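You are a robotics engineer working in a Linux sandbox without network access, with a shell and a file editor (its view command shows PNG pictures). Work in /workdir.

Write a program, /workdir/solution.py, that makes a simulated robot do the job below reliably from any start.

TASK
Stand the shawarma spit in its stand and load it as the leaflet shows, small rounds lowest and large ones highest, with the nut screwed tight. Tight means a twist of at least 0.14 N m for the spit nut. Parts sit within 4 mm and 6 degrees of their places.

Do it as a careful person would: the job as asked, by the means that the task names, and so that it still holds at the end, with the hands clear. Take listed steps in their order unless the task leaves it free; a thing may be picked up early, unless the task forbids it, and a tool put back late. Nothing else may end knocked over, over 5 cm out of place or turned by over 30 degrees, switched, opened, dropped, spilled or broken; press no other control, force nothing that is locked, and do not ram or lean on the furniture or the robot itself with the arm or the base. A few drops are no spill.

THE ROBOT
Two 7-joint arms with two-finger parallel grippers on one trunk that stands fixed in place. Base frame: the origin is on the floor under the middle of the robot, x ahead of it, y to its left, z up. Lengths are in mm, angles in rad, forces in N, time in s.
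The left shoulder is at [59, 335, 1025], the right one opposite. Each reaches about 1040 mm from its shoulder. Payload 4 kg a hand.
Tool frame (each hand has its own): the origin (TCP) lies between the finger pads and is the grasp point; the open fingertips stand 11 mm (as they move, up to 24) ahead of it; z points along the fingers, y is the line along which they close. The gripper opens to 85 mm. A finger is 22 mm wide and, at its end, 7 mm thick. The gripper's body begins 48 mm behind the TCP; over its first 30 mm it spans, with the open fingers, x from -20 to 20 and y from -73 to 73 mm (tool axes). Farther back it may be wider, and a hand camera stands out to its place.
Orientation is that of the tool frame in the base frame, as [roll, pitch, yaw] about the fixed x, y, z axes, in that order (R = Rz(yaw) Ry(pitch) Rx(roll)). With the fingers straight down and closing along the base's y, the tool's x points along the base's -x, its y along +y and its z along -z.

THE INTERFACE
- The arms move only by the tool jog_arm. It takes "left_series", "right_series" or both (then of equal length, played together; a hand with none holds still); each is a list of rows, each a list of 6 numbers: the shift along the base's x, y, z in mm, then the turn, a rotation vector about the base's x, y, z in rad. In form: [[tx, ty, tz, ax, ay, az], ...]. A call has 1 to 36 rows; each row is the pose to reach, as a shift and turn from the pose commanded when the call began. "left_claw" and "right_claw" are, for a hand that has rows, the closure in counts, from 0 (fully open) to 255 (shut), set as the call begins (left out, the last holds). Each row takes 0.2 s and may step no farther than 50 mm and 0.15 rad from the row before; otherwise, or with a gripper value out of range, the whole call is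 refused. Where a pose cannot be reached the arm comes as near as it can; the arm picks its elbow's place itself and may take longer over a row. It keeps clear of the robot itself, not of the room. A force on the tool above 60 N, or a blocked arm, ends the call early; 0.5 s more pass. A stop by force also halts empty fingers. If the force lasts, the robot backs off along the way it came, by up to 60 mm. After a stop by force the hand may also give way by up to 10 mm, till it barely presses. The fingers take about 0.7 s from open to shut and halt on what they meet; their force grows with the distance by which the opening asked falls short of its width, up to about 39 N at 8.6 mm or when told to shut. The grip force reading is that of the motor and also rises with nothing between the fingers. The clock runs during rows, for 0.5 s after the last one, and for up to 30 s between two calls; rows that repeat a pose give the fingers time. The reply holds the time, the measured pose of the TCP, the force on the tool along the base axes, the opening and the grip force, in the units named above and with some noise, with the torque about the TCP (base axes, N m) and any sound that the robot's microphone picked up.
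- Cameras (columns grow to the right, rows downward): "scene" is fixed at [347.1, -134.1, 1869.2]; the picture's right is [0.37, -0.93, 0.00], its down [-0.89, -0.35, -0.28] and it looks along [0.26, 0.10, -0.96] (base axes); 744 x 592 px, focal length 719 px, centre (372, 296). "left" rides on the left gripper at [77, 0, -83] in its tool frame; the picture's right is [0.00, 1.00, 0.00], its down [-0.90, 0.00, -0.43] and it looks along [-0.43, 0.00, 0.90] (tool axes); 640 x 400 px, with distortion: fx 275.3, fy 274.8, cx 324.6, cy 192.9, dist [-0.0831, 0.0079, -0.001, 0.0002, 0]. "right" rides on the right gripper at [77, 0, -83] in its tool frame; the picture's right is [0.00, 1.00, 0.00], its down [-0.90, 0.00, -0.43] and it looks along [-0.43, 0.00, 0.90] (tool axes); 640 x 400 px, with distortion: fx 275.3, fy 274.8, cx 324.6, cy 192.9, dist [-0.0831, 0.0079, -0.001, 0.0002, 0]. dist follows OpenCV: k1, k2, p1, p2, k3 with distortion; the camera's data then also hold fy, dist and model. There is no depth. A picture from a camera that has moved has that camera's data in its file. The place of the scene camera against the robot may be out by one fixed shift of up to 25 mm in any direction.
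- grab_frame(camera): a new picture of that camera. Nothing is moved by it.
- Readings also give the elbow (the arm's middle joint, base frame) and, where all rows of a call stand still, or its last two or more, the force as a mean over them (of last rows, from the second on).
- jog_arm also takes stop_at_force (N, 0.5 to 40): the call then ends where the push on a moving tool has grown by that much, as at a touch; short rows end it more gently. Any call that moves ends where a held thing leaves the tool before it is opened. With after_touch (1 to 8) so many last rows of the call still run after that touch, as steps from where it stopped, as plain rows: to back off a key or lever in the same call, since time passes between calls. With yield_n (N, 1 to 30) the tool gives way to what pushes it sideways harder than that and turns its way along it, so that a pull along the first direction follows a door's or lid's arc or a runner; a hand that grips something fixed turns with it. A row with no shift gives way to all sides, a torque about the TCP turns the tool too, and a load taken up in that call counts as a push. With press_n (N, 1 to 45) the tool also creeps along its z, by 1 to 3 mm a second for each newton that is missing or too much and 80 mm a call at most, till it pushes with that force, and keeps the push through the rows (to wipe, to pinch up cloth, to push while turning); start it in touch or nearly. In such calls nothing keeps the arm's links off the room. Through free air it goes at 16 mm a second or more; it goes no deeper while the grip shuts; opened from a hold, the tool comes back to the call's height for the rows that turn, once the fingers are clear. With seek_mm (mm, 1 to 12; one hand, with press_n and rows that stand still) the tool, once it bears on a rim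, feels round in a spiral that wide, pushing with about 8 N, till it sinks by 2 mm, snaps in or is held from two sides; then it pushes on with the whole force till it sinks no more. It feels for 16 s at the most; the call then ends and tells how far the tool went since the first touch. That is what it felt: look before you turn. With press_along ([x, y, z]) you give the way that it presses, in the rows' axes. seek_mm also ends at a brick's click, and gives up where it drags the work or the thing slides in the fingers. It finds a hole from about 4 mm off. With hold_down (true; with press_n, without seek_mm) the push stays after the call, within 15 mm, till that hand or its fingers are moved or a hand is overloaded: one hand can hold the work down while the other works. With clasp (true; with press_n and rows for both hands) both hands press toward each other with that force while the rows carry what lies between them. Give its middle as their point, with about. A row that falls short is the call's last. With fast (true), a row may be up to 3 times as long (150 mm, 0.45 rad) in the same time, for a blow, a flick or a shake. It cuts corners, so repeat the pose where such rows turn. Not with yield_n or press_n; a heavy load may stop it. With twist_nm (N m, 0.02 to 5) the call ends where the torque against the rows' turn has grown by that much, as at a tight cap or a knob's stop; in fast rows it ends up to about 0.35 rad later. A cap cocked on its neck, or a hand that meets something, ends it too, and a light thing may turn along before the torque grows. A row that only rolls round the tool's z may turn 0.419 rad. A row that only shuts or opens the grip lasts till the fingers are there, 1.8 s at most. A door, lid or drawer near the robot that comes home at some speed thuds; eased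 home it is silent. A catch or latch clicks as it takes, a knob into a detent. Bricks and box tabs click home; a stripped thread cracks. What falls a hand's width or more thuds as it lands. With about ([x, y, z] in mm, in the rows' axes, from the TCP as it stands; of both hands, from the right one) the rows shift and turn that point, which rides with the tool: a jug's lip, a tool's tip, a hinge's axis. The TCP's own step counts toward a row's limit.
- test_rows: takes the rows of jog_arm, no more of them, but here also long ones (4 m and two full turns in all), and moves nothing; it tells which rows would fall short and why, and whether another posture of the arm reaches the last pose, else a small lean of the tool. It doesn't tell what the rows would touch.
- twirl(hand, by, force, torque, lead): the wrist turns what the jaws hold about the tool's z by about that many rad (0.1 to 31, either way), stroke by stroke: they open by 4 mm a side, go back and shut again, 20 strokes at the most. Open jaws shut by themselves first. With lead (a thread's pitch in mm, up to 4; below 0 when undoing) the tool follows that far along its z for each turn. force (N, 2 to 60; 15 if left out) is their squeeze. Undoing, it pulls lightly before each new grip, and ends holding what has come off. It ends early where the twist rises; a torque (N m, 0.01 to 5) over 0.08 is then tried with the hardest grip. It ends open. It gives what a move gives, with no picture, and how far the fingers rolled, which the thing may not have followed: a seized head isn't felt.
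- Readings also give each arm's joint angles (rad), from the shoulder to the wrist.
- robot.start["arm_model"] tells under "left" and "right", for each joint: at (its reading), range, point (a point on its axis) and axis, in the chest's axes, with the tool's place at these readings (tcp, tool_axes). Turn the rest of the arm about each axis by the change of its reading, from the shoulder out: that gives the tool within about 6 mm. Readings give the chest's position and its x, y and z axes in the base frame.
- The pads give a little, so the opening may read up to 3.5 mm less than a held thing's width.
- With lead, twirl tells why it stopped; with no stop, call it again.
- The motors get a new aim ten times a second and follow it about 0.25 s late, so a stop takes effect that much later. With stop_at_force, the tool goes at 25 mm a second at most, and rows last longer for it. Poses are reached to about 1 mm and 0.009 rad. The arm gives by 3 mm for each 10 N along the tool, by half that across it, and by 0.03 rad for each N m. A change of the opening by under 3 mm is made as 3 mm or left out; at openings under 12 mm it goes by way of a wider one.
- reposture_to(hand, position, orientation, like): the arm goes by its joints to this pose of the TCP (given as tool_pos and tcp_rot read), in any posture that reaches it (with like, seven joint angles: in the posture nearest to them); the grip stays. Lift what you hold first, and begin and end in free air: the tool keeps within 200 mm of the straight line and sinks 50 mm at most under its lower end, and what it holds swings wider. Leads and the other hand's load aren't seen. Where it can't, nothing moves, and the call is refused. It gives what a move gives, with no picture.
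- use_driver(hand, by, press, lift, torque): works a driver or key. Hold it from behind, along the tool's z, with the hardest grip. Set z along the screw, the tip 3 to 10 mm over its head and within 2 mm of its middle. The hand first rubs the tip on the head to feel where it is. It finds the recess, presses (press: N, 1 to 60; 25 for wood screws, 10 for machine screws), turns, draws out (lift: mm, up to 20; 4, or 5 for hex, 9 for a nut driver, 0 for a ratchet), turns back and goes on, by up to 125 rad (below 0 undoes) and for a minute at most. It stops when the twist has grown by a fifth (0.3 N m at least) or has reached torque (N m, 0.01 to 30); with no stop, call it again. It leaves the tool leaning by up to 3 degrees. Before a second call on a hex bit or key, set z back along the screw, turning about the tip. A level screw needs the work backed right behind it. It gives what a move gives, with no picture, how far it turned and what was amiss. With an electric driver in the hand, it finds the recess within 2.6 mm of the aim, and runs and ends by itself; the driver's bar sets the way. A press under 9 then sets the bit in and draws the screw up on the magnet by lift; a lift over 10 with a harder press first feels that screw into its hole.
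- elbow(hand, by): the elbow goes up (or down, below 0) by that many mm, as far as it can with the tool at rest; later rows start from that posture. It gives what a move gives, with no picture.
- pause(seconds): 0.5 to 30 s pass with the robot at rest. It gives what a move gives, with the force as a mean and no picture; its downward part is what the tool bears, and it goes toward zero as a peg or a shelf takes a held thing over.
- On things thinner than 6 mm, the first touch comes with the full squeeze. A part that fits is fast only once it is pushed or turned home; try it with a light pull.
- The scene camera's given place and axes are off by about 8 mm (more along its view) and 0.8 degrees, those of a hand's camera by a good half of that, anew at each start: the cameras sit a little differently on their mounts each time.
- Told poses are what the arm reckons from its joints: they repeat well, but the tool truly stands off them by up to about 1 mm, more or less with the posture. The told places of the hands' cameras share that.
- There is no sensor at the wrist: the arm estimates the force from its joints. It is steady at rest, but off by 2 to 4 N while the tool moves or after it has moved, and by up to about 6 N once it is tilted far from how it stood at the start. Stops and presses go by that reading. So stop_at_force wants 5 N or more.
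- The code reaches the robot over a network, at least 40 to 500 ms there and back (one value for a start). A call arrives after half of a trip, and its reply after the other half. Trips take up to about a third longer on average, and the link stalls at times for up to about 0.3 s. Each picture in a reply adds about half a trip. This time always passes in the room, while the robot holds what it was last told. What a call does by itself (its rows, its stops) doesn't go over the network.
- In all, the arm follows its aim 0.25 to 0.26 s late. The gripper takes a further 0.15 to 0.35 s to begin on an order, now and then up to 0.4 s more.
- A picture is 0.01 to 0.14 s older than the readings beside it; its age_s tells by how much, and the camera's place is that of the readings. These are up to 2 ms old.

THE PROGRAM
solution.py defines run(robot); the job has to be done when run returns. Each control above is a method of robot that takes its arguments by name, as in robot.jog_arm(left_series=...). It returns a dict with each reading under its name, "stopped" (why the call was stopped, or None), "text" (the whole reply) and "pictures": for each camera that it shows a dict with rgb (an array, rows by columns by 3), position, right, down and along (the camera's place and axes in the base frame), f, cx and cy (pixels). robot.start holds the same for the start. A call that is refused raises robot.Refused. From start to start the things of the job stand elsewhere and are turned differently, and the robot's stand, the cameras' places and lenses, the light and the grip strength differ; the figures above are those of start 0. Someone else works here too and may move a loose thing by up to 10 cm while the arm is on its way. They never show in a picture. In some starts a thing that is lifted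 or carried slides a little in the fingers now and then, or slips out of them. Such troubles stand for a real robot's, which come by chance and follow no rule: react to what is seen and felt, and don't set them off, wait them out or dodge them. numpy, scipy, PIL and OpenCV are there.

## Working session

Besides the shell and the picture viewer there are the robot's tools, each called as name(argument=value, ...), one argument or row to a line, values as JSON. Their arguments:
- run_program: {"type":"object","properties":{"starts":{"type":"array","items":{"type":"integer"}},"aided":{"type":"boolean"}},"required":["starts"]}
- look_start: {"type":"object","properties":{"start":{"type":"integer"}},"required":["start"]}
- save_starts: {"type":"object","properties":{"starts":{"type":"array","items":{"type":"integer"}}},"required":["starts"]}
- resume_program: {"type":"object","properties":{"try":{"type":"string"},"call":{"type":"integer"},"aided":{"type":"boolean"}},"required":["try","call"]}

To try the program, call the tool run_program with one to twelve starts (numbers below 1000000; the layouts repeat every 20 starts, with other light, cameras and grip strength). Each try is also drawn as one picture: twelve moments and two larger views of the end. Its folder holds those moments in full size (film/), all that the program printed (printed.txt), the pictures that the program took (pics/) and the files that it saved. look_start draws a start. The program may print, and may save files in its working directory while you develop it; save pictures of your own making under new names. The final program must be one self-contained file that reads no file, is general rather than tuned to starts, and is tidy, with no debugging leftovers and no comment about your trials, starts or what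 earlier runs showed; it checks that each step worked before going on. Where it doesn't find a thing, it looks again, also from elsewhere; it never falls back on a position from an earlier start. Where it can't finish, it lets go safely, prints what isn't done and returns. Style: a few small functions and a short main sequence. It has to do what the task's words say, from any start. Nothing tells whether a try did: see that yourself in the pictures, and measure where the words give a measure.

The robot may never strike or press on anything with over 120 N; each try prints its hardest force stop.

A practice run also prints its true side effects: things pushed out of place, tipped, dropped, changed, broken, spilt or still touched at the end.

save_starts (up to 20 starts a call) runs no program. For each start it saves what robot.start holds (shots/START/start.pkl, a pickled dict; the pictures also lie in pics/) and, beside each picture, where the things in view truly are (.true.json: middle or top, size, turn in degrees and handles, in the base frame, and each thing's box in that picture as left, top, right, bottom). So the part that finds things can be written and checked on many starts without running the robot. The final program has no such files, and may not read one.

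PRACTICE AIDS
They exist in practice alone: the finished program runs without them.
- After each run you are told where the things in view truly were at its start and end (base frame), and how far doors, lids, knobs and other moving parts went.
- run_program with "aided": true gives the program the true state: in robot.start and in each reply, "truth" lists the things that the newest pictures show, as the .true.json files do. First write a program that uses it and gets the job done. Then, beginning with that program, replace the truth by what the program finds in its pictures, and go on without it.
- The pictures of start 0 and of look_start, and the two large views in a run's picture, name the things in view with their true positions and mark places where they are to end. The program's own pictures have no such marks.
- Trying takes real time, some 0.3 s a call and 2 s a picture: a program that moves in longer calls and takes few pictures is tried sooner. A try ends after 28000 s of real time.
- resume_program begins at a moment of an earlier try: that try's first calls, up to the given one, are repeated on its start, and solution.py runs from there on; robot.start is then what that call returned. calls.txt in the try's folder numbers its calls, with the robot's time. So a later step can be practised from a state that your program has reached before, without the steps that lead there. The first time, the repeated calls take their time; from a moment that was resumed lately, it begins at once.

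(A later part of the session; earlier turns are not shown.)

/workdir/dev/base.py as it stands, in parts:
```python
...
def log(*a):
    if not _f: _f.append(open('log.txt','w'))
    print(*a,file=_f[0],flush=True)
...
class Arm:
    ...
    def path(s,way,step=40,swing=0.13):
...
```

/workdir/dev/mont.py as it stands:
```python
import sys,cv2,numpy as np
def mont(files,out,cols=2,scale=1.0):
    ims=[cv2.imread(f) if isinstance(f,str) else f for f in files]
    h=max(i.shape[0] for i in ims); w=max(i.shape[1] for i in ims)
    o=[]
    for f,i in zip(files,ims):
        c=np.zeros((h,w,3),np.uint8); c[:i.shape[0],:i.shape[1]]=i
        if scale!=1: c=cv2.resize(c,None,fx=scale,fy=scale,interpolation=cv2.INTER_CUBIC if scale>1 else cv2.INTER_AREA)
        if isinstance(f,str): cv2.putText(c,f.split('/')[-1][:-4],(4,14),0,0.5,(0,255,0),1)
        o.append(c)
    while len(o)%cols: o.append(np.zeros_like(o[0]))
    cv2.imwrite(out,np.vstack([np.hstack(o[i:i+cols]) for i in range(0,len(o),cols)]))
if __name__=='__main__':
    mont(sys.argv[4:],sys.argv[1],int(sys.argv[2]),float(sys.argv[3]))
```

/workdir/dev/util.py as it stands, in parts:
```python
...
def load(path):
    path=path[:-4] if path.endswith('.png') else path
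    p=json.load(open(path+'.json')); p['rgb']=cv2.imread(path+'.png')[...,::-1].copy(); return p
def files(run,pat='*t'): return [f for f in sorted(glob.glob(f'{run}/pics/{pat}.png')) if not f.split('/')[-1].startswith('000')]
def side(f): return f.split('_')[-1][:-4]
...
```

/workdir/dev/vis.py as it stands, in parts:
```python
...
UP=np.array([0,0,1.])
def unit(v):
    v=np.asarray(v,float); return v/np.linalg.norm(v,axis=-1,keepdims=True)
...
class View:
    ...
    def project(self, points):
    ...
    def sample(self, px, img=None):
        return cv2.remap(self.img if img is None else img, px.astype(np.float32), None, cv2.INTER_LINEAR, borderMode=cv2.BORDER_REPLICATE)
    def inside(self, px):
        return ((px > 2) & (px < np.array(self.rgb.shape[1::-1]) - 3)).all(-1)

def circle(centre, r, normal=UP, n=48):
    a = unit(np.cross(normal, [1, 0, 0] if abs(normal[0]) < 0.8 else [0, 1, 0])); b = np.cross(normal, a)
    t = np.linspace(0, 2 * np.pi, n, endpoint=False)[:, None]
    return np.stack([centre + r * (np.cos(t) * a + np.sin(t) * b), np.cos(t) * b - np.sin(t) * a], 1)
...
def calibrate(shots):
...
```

View /workdir/v/a.png

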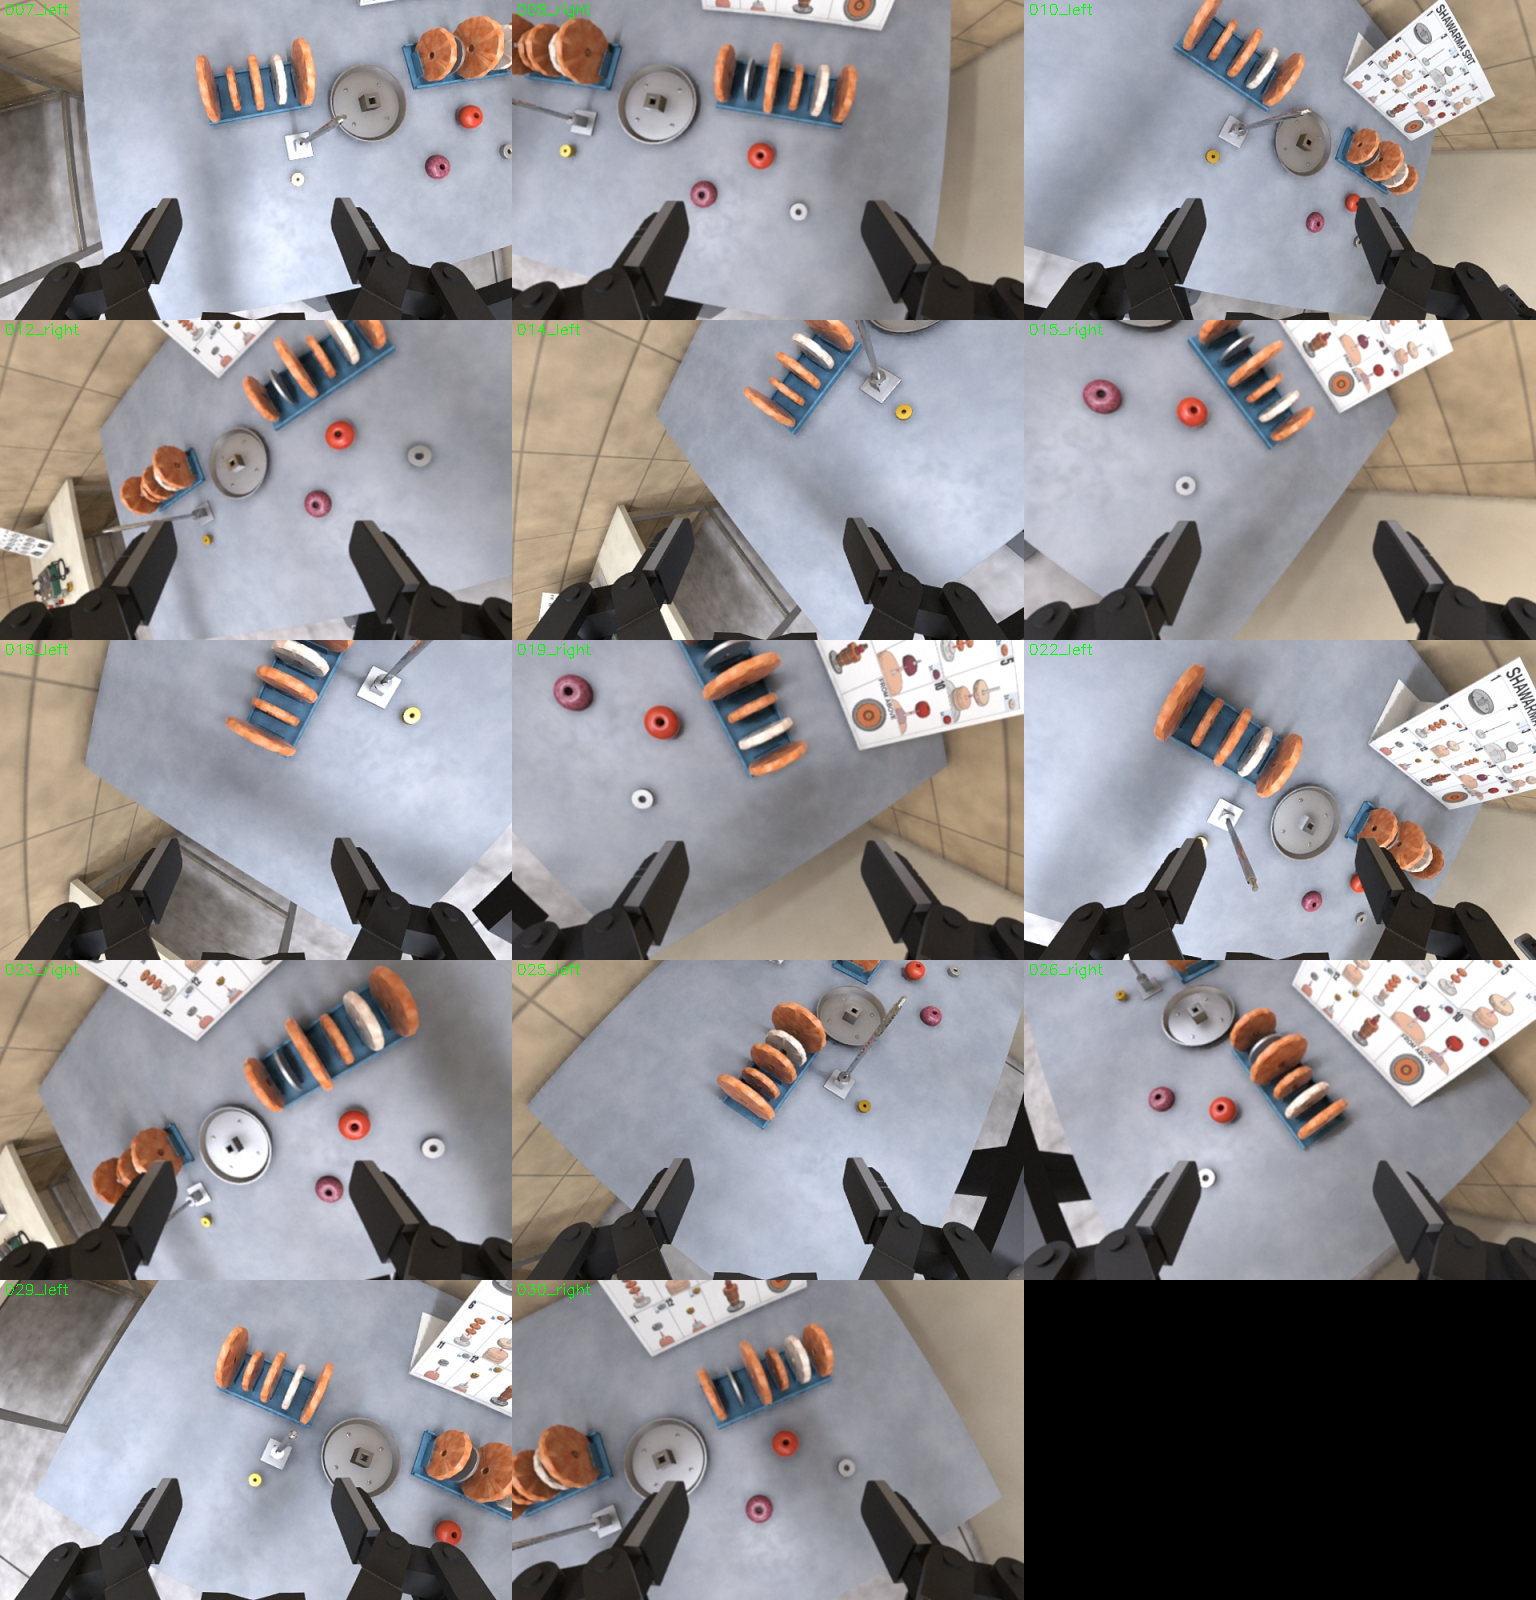

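View /workdir/v/b.png

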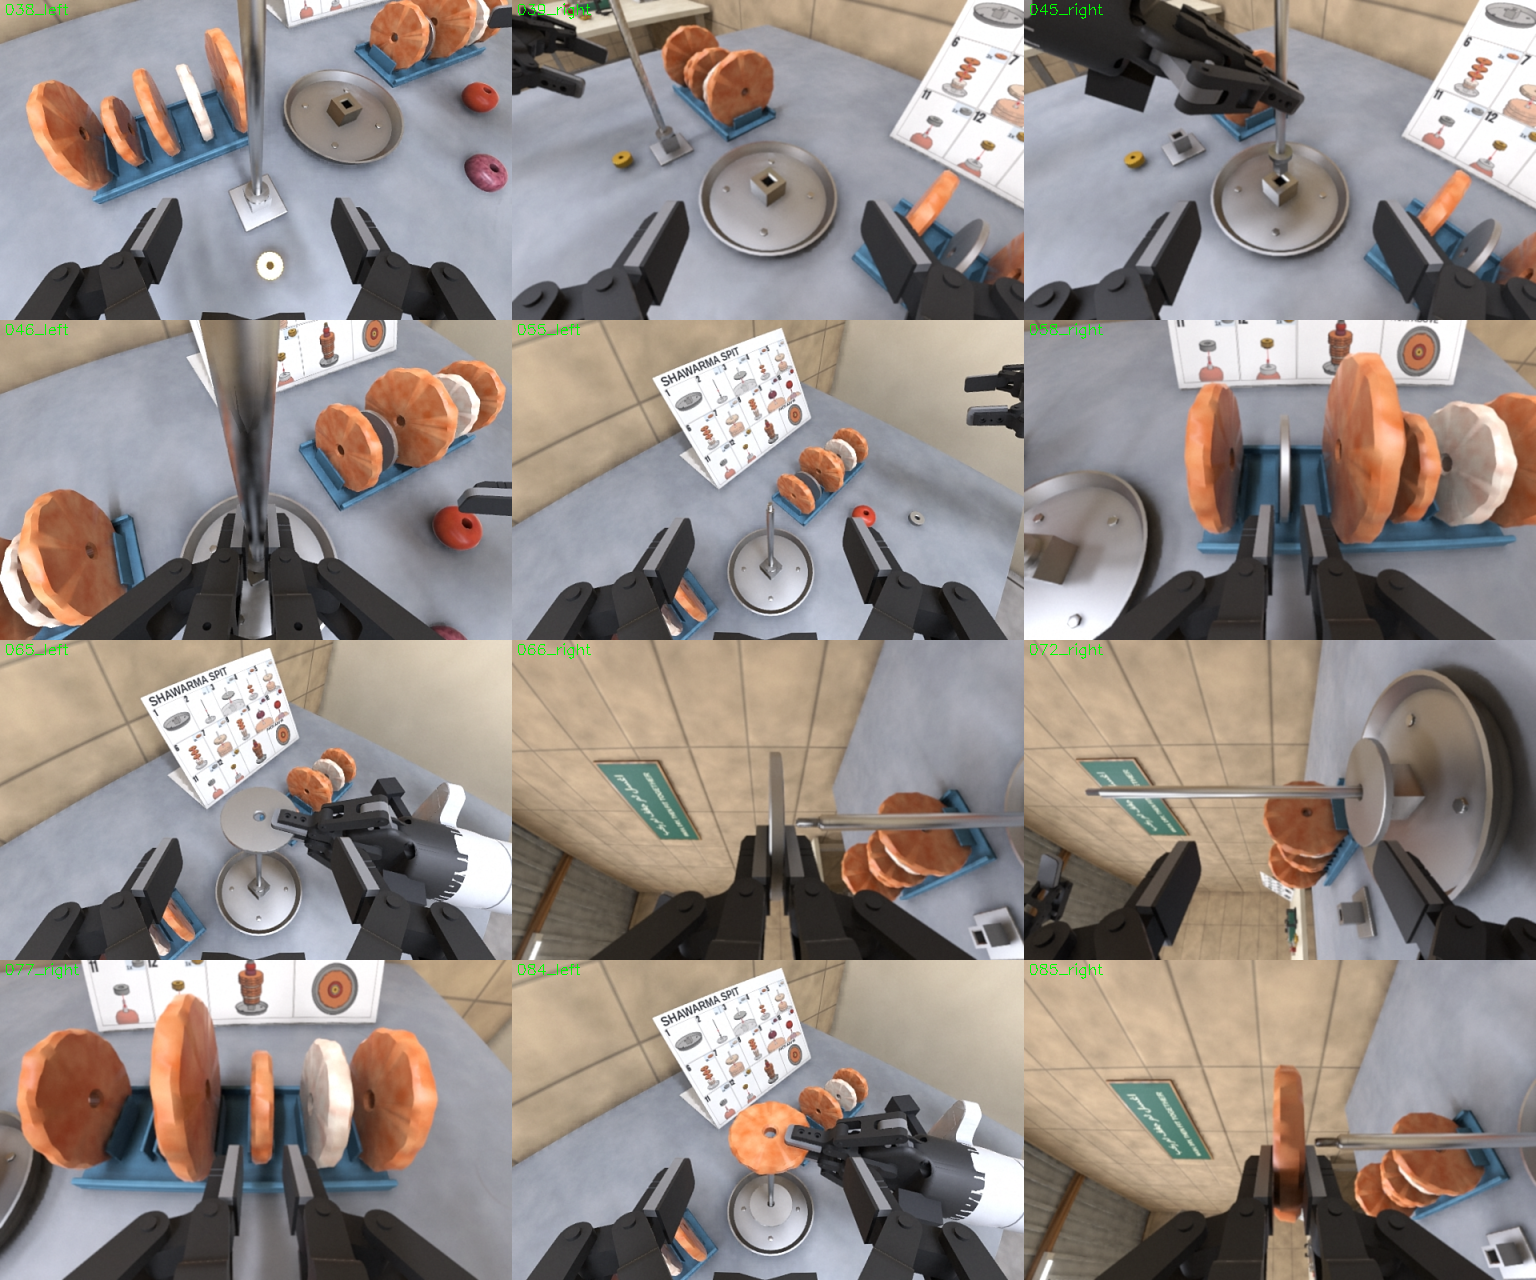

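```bash
cd /workdir; cat > dev/t7.py <<'E'
import sys,pickle; sys.path.insert(0,'dev')
from vis import *; from util import *
M={}
for s in range(4):
    run=f'runs/007_start{s}'
    fs=files(run)[:14]; shots=[(side(f),View(load(f))) for f in fs]
    M[s],n=calibrate(shots); print(s,n,M[s])
    T=json.load(open(f'shots/{s}/pics/000_scene.true.json'))['things']
    white={}
    for sd,v in shots:
        g=np.stack(np.meshgrid(np.arange(400,860,20.),np.arange(-500,500,20.),[740.]),-1).reshape(-1,1,3)
        px=v.project(g); c=np.log(v.sample(px)[v.inside(px)]+8); white.setdefault(sd,[]).append(np.median(c[:,[0,2]]-c[:,[1]],0))
    print({k:(np.median(w,0),np.std(w,0)) for k,w in white.items()})
    for t in T:
        if 'spit'==t['name'][-4:]: continue
        c=np.array(t['centre']); r=t['size'][0]/2; out=[]
        for sd,v in shots:
            if t['tilt']==90: P=circle(c,r*.85,np.array([0,1.,0]))[:,0]; P=P[P[:,2]>c[2]]
            else: P=circle(c+[0,0,t['size'][2]*.3],r*.65)[:,0]
            px=v.project(P[None]); col=np.log(v.sample(px)[v.inside(px)]+8); out.append(col[:,[0,2]]-col[:,[1]]-np.median(white[sd],0))
        o=np.concatenate(out); print('  ',t['name'][:12].ljust(12),np.percentile(o,[20,50,80],axis=0).T.ravel())
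pickle.dump(M,open('dev/mounts.pkl','wb'))
E
python3 dev/t7.py | grep -v -E "medium|small" ; cat runs/013_start4/log.txt | cut -c1-170 | head -50
```

```text
0 1904 {'left': array([-0.24,  1.05, -1.38, -0.  ,  0.  , -0.  ]), 'right': array([ 6.18, -2.24, -2.97, -0.  , -0.01,  0.  ])}
{'left': (array([ 0.05, -0.04], dtype=float32), array([0., 0.], dtype=float32)), 'right': (array([ 0.08, -0.03], dtype=float32), array([0., 0.], dtype=float32))}
   foot plate   [ 0.04  0.1   0.22 -0.18 -0.08 -0.03]
   fat round    [ 0.07  0.14  0.35 -0.32 -0.14 -0.11]
   fat round    [ 0.07  0.11  0.16 -0.16 -0.13 -0.11]
   large chicke [ 0.43  0.47  0.57 -0.52 -0.46 -0.41]
   large chicke [ 0.4   0.48  0.56 -0.5  -0.47 -0.41]
   large chicke [ 0.41  0.45  0.51 -0.48 -0.44 -0.4 ]
   onion half   [0.37 0.52 0.6  0.05 0.07 0.09]
   cored tomato [ 0.7   0.92  0.98 -0.42 -0.34 -0.17]
   top collar   [-0.02  0.01  0.05 -0.12 -0.03 -0.02]
   spit nut     [ 0.09  0.23  0.3  -1.03 -0.87 -0.1 ]
1 2080 {'left': array([-6.5 , -2.03,  3.03, -0.  , -0.01,  0.  ]), 'right': array([-4.71, -4.61, -2.4 , -0.02,  0.  ,  0.  ])}
{'left': (array([ 0.1 , -0.06], dtype=float32), array([0.  , 0.01], dtype=float32)), 'right': (array([ 0.04, -0.04], dtype=float32), array([0., 0.], dtype=float32))}
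   foot plate   [ 0.    0.06  0.16 -0.11 -0.07 -0.01]
   fat round    [ 0.07  0.13  0.27 -0.24 -0.13 -0.11]
   fat round    [ 0.08  0.12  0.16 -0.16 -0.13 -0.11]
   large chicke [ 0.42  0.47  0.54 -0.51 -0.46 -0.41]
   large chicke [ 0.4   0.47  0.53 -0.49 -0.45 -0.36]
   large chicke [ 0.41  0.46  0.51 -0.49 -0.45 -0.41]
   onion half   [0.44 0.55 0.61 0.06 0.08 0.1 ]
   cored tomato [ 0.73  0.9   0.96 -0.41 -0.29 -0.15]
   top collar   [-0.02  0.02  0.06 -0.11 -0.05 -0.01]
   spit nut     [-0.04  0.1   0.24 -0.91 -0.52 -0.24]
2 1148 {'left': array([ 3.5 , -1.11, -4.09, -0.  , -0.  ,  0.  ]), 'right': array([-2.4 ,  0.49, 12.91,  0.01,  0.01,  0.  ])}
{'left': (array([-0.03,  0.07], dtype=float32), array([0., 0.], dtype=float32)), 'right': (array([-0.01,  0.06], dtype=float32), array([0., 0.], dtype=float32))}
   foot plate   [ 0.02  0.08  0.22 -0.13 -0.05 -0.02]
   fat round    [ 0.03  0.13  0.32 -0.28 -0.13 -0.09]
   fat round    [ 0.04  0.1   0.16 -0.15 -0.13 -0.11]
   large chicke [ 0.37  0.44  0.53 -0.48 -0.43 -0.37]
   large chicke [ 0.35  0.45  0.55 -0.48 -0.44 -0.36]
   large chicke [ 0.4   0.45  0.5  -0.47 -0.44 -0.39]
   onion half   [0.35 0.5  0.59 0.06 0.08 0.1 ]
   cored tomato [ 0.65  0.91  0.98 -0.38 -0.31 -0.14]
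   top collar   [ 0.02  0.04  0.06 -0.11 -0.07 -0.04]
   spit nut     [ 0.03  0.13  0.25 -1.   -0.68 -0.15]
3 1122 {'left': array([ 0.34,  0.7 , -8.51, -0.  ,  0.01,  0.  ]), 'right': array([ 1.19,  5.56,  3.57,  0.  , -0.  ,  0.01])}
{'left': (array([ 0.03, -0.01], dtype=float32), array([0., 0.], dtype=float32)), 'right': (array([0.01, 0.02], dtype=float32), array([0., 0.], dtype=float32))}
   foot plate   [ 0.01  0.08  0.29 -0.21 -0.08 -0.02]
   fat round    [ 0.09  0.15  0.33 -0.3  -0.14 -0.11]
   fat round    [ 0.09  0.13  0.17 -0.16 -0.13 -0.12]
   large chicke [ 0.41  0.46  0.54 -0.51 -0.45 -0.39]
   large chicke [ 0.41  0.48  0.56 -0.51 -0.45 -0.38]
   large chicke [ 0.42  0.47  0.53 -0.48 -0.45 -0.4 ]
   onion half   [0.37 0.53 0.61 0.06 0.08 0.1 ]
   cored tomato [ 0.61  0.9   0.97 -0.4  -0.3  -0.13]
   top collar   [ 0.02  0.03  0.06 -0.11 -0.05 -0.03]
   spit nut     [ 0.07  0.24  0.27 -1.   -0.88 -0.49]
STOPPED stopped in row 10 (left hand): the force on the tool changed by as much as was asked; the 
spit 41.7 ([690.0, 0.0, 877.0], 0, -90.0)
STOPPED stopped in row 6 (left hand): the force on the tool changed by as much as was asked; the c
offset 4 [693.0, 1.0, 1020.0] -> [694.0, 1.0, 1015.0] [1008.0, 1023.0] ([690.0, 0.0, 877.0], 0, -90.0)
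STOPPED stopped in row 6 (left hand): the force on the tool changed by as much as was asked; the c
offset 3 [693.0, 1.0, 1020.0] -> [693.0, 1.0, 1015.0] [1008.0, 1023.0] ([690.0, 0.0, 877.0], 0, -90.0)
STOPPED stopped in row 7 (left hand): the force on the tool changed by as much as was asked; the c
offset 2 [693.0, 0.0, 1020.0] -> [693.0, 0.0, 1015.0] [1008.0, 1023.0] ([690.0, 0.0, 877.0], 0, -90.0)
STOPPED stopped in row 10 (left hand): the force on the tool changed by as much as was asked; the 
offset 0 [691.0, 1.0, 1020.0] -> [690.0, 0.0, 1008.0] [1000.0, 1015.0] ([690.0, 0.0, 877.0], 0, -90.0)
STOPPED stopped in row 6 (left hand): the torque grew by the amount asked; the commanded pose is n
0 77.8 20.4 level 0.3 M 0.05 -0.15 0.13 hand 41 nut 40.0 [1000.0, 1015.0] -89.0 stopped in row 6 (
STOPPED stopped in row 9 (left hand): the torque grew by the amount asked; the commanded pose is n
1 86.6 19.8 level 0.3 M 0.1 0.32 0.26 hand 61 nut 61.0 [1000.0, 1015.0] -89.0 stopped in row 9 (
STOPPED stopped in row 8 (left hand): the torque grew by the amount asked; the commanded pose is n
2 94.1 19.6 level 0.3 M 0.05 0.36 0.36 hand 58 nut 59.0 [1000.0, 1015.0] -91.0 stopped in row 8 (
STOPPED stopped in row 5 (left hand): the torque grew by the amount asked; the commanded pose is n
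3 100.6 19.9 level 0.3 M 0.11 0.02 0.09 hand 37 nut 37.0 [999.0, 1015.0] -91.0 stopped in row 5 (
4 110.1 20.4 level 0.3 M 0.22 0.03 0.14 hand 110 nut 110.0 [999.0, 1014.0] -93.0 
STOPPED stopped in row 9 (left hand): the torque grew by the amount asked; the commanded pose is n
5 119.2 20.1 level 0.3 M 0.12 0.22 0.12 hand 59 nut 59.0 [999.0, 1014.0] -88.0 stopped in row 9 (
STOPPED stopped in row 7 (left hand): the torque grew by the amount asked; the commanded pose is n
6 126.4 19.9 level 0.3 M -0.05 -0.03 0.02 hand 49 nut 49.0 [999.0, 1014.0] -88.0 stopped in row 7 (
STOPPED stopped in row 6 (left hand): the torque grew by the amount asked; the commanded pose is n
7 133.1 19.6 level 0.3 M 0.11 0.07 0.11 hand 45 nut 45.0 [999.0, 1014.0] -91.0 stopped in row 6 (
STOPPED stopped in row 8 (left hand): the torque grew by the amount asked; the commanded pose is n
8 141.3 19.5 level 0.3 M 0.0 0.2 0.05 hand 51 nut 50.0 [999.0, 1014.0] -88.0 stopped in row 8 (
STOPPED stopped in row 5 (left hand): the torque grew by the amount asked; the commanded pose is n
9 147.8 20.1 level 0.3 M -0.04 0.01 0.02 hand 32 nut 31.0 [998.0, 1014.0] -90.0 stopped in row 5 (
STOPPED stopped in row 7 (left hand): the torque grew by the amount asked; the commanded pose is n
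10 154.9 19.5 level 0.3 M 0.22 0.06 0.01 hand 47 nut 46.0 [998.0, 1014.0] -88.0 stopped in row 7 (
STOPPED stopped in row 6 (left hand): the torque grew by the amount asked; the commanded pose is n
11 161.6 19.9 level 0.3 M 0.06 0.1 0.12 hand 39 nut 39.0 [998.0, 1013.0] -89.0 stopped in row 6 (
STOPPED stopped in row 3 (left hand): the torque grew by the amount asked; the commanded pose is n
12 167.4 20.1 level 0.3 M 0.05 -0.04 -0.05 hand 20 nut 20.0 [998.0, 1013.0] -91.0 stopped in row 3 (
STOPPED stopped in row 6 (left hand): the torque grew by the amount asked; the commanded pose is n
13 173.5 19.8 level 0.3 M 0.05 0.21 0.24 hand 41 nut 41.0 [998.0, 1013.0] -89.0 stopped in row 6 (
14 182.5 19.9 level 0.3 M 0.17 0.16 0.17 hand 110 nut 108.0 [998.0, 1013.0] -93.0 
STOPPED stopped in row 4 (left hand): the torque grew by the amount asked; the commanded pose is n
15 189.9 20.1 level 0.3 M -0.11 0.12 0.13 hand 19 nut 20.0 [998.0, 1013.0] -88.0 stopped in row 4 (
16 198.8 20.1 level 0.3 M 0.04 0.05 0.07 hand 110 nut 109.0 [997.0, 1013.0] -92.0 
STOPPED stopped in row 11 (left hand): the torque grew by the amount asked; the commanded pose is 
17 209.4 20.0 level 0.3 M 0.2 0.1 0.12 hand 86 nut 86.0 [997.0, 1012.0] -90.0 stopped in row 11 
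STOPPED stopped in row 4 (left hand): the torque grew by the amount asked; the commanded pose is n
18 216.8 18.9 level 0.3 M 0.01 -0.12 -0.09 hand 20 nut 22.0 [997.0, 1012.0] -89.0 stopped in row 4 (
STOPPED stopped in row 8 (left hand): the torque grew by the amount asked; the commanded pose is n
19 223.3 20.0 level 0.3 M 0.27 0.12 0.13 hand 61 nut 61.0 [997.0, 1012.0] -90.0 stopped in row 8 (
STOPPED stopped in row 4 (left hand): the torque grew by the amount asked; the commanded pose is n
20 229.4 19.5 level 0.3 M -0.03 0.09 -0.04 hand 18 nut 19.0 [997.0, 1012.0] -88.0 stopped in row 4 (
STOPPED stopped in row 5 (left hand): the torque grew by the amount asked; the commanded pose is n
```

```bash
cd /workdir; ls runs/009_start2/pics/*.png runs/01[012]_start2/pics/*.png runs/013_start[4578]/pics/*.png | tr '\n' ' ' | sed 's#runs/##g; s#/pics##g'; grep shot runs/009_start2/log.txt | tr '\n' ';'; python3 dev/mont.py v/a.png 5 0.5 shots/{0,1,2,3,4,5,6,7,8,9,10,11,12,13,14,15,16,17,18,19}/pics/000_left.png
```

```text
009_start2/259_scene.png 009_start2/261_right.png 009_start2/267_right.png 009_start2/269_right.png 009_start2/270_left.png 009_start2/275_right.png 009_start2/276_left.png 009_start2/278_scene.png 009_start2/280_right.png 009_start2/286_right.png 009_start2/288_right.png 009_start2/289_left.png 009_start2/293_right.png 009_start2/294_left.png 009_start2/297_scene.png 009_start2/299_right.png 009_start2/305_right.png 009_start2/307_right.png 009_start2/308_left.png 009_start2/312_right.png 009_start2/313_left.png 009_start2/318_scene.png 009_start2/320_left.png 009_start2/326_left.png 009_start2/328_left.png 009_start2/329_right.png 009_start2/333_left.png 009_start2/339_left.png 009_start2/344_left.png 010_start2/320_scene.png 010_start2/322_left.png 010_start2/323_scene.png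 010_start2/325_left.png 010_start2/331_left.png 010_start2/334_left.png 010_start2/335_right.png 010_start2/339_left.png 011_start2/331_scene.png 011_start2/333_left.png 011_start2/339_left.png 011_start2/342_left.png 011_start2/343_right.png 011_start2/347_left.png 011_start2/353_left.png 012_start2/347_left.png 012_start2/467_left.png 012_start2/469_left.png 012_start2/470_right.png 013_start4/000_left.png 013_start4/000_right.png 013_start4/000_scene.png 013_start4/007_scene.png 013_start4/021_scene.png 013_start4/032_left.png 013_start5/000_left.png 013_start5/000_right.png 013_start5/000_scene.png 013_start5/007_scene.png 013_start5/021_scene.png 013_start5/023_left.png 013_start5/026_left.png 013_start5/033_right.png 013_start5/036_right.png 013_start5/039_left.png 013_start5/043_left.png 013_start5/064_scene.png 013_start5/066_left.png 013_start5/068_left.png 013_start5/074_scene.png 013_start5/082_scene.png 013_start5/092_right.png 013_start5/094_right.png 013_start5/097_left.png 013_start5/101_left.png 013_start7/000_left.png 013_start7/000_right.png 013_start7/000_scene.png 013_start7/006_scene.png 013_start7/020_scene.png 013_start7/022_left.png 013_start7/025_left.png 013_start7/033_right.png 013_start7/035_right.png 013_start7/038_left.png 013_start7/043_left.png 013_start7/064_scene.png 013_start7/066_left.png 013_start7/068_left.png 013_start7/076_right.png 013_start8/000_left.png 013_start8/000_right.png 013_start8/000_scene.png 013_start8/007_scene.png 013_start8/021_scene.png 013_start8/023_right.png 013_start8/025_right.png 013_start8/033_left.png 013_start8/050_scene.png 013_start8/052_right.png 013_start8/055_right.png 013_start8/062_left.png 013_start8/065_left.png 013_start8/068_right.png 013_start8/072_right.png shot scene scene;shot pre onion half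 right;shot high onion half right;shot over onion half right;shot over onion half left;shot out onion half right;shot out onion half left;shot scene scene;shot pre cored tomato right;shot high cored tomato right;shot over cored tomato right;shot over cored tomato left;shot out cored tomato right;shot out cored tomato left;shot scene scene;shot pre top collar right;shot high top collar right;shot over top collar right;shot over top collar left;shot out top collar right;shot out top collar left;shot scene scene;shot pre spit nut left;shot high spit nut left;shot over spit nut left;shot over spit nut right;shot nut left;shot nut left;shot nut left;
```

View /workdir/v/a.png

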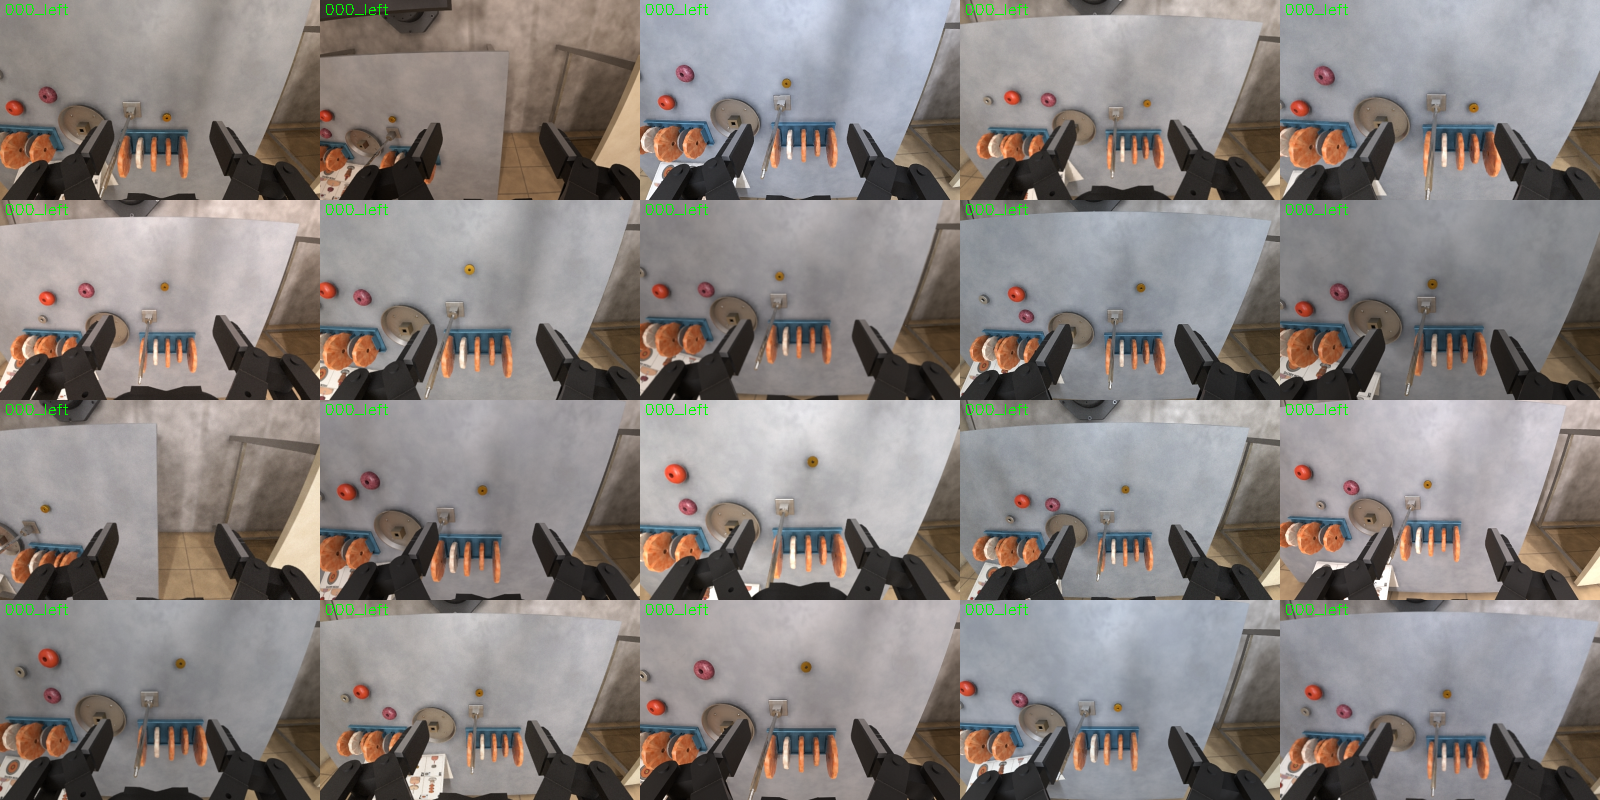

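```bash
cd /workdir; cat > dev/t8.py <<'E'
import sys,pickle; sys.path.insert(0,'dev')
from vis import *; from util import *
M=pickle.load(open('dev/mounts.pkl','rb'))[2]
def crop(f,c,R,size=300):
    v=View(load('runs/'+f),M[side(f+'.png')]); c=np.array(c,float); w=unit(v.at-c); a=unit(np.cross(UP,w)); b=np.cross(w,a)
    g=np.linspace(-R,R,size); P=c+g[None,:,None]*a-g[:,None,None]*b
    im=cv2.remap(v.rgb,v.project(P).astype(np.float32),None,cv2.INTER_CUBIC)[...,::-1].copy()
    cv2.putText(im,f'{f[-9:]} el{np.degrees(np.arcsin(w[2])):.0f} R{R}',(3,12),0,.4,(0,255,0),1)
    return im
T={t['name']:t['centre'] for t in json.load(open('shots/2/pics/000_scene.true.json'))['things']}
print(T)
p='007_start2/pics/'; q='009_start2/pics/'
ims=[crop(p+'046_left',T['cored tomato'],40),crop(p+'038_left',T['onion half'],40),crop(p+'085_right',[690,0,1003],30),crop(p+'066_right',[690,0,1003],30),crop(p+'045_right',[690,0,800],45),
crop(p+'084_left',[690,0,1025],55),crop(p+'065_left',[690,0,1021],55),crop(p+'077_right',[760,-148,799],70),crop(p+'077_right',[760,-286,789],55),crop(p+'055_left',[690,0,990],45),
crop(q+'269_right',[690,0,1026],40),crop(q+'270_left',[690,0,1026],40),crop(q+'288_right',[690,0,1033],40),crop(q+'289_left',[690,0,1033],40),crop(q+'307_right',[690,0,1022],30),
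crop(q+'312_right',[690,0,980],50),crop(q+'328_left',[690,0,1023],25),crop(q+'329_right',[690,0,1023],30),crop('012_start2/pics/467_left',[690,0,1001],25),crop('012_start2/pics/470_right',[690,0,975],55)]
mont(ims,'v/a.png',5)
E
python3 dev/t8.py
```

```text
{'shawarma spit': [625.0, 170.0, 877.0], 'foot plate': [760.0, -194.0, 787.0], 'small chicken round': [760.0, -286.0, 789.0], 'fat round': [760.0, -332.0, 794.0], 'medium chicken round': [760.0, -378.0, 799.0], 'large chicken round': [760.0, -240.0, 809.0], 'onion half': [519.0, -137.0, 750.0], 'cored tomato': [617.0, -241.0, 757.0], 'top collar': [518.0, -336.0, 746.0], 'spit nut': [554.0, 189.0, 747.0]}
```

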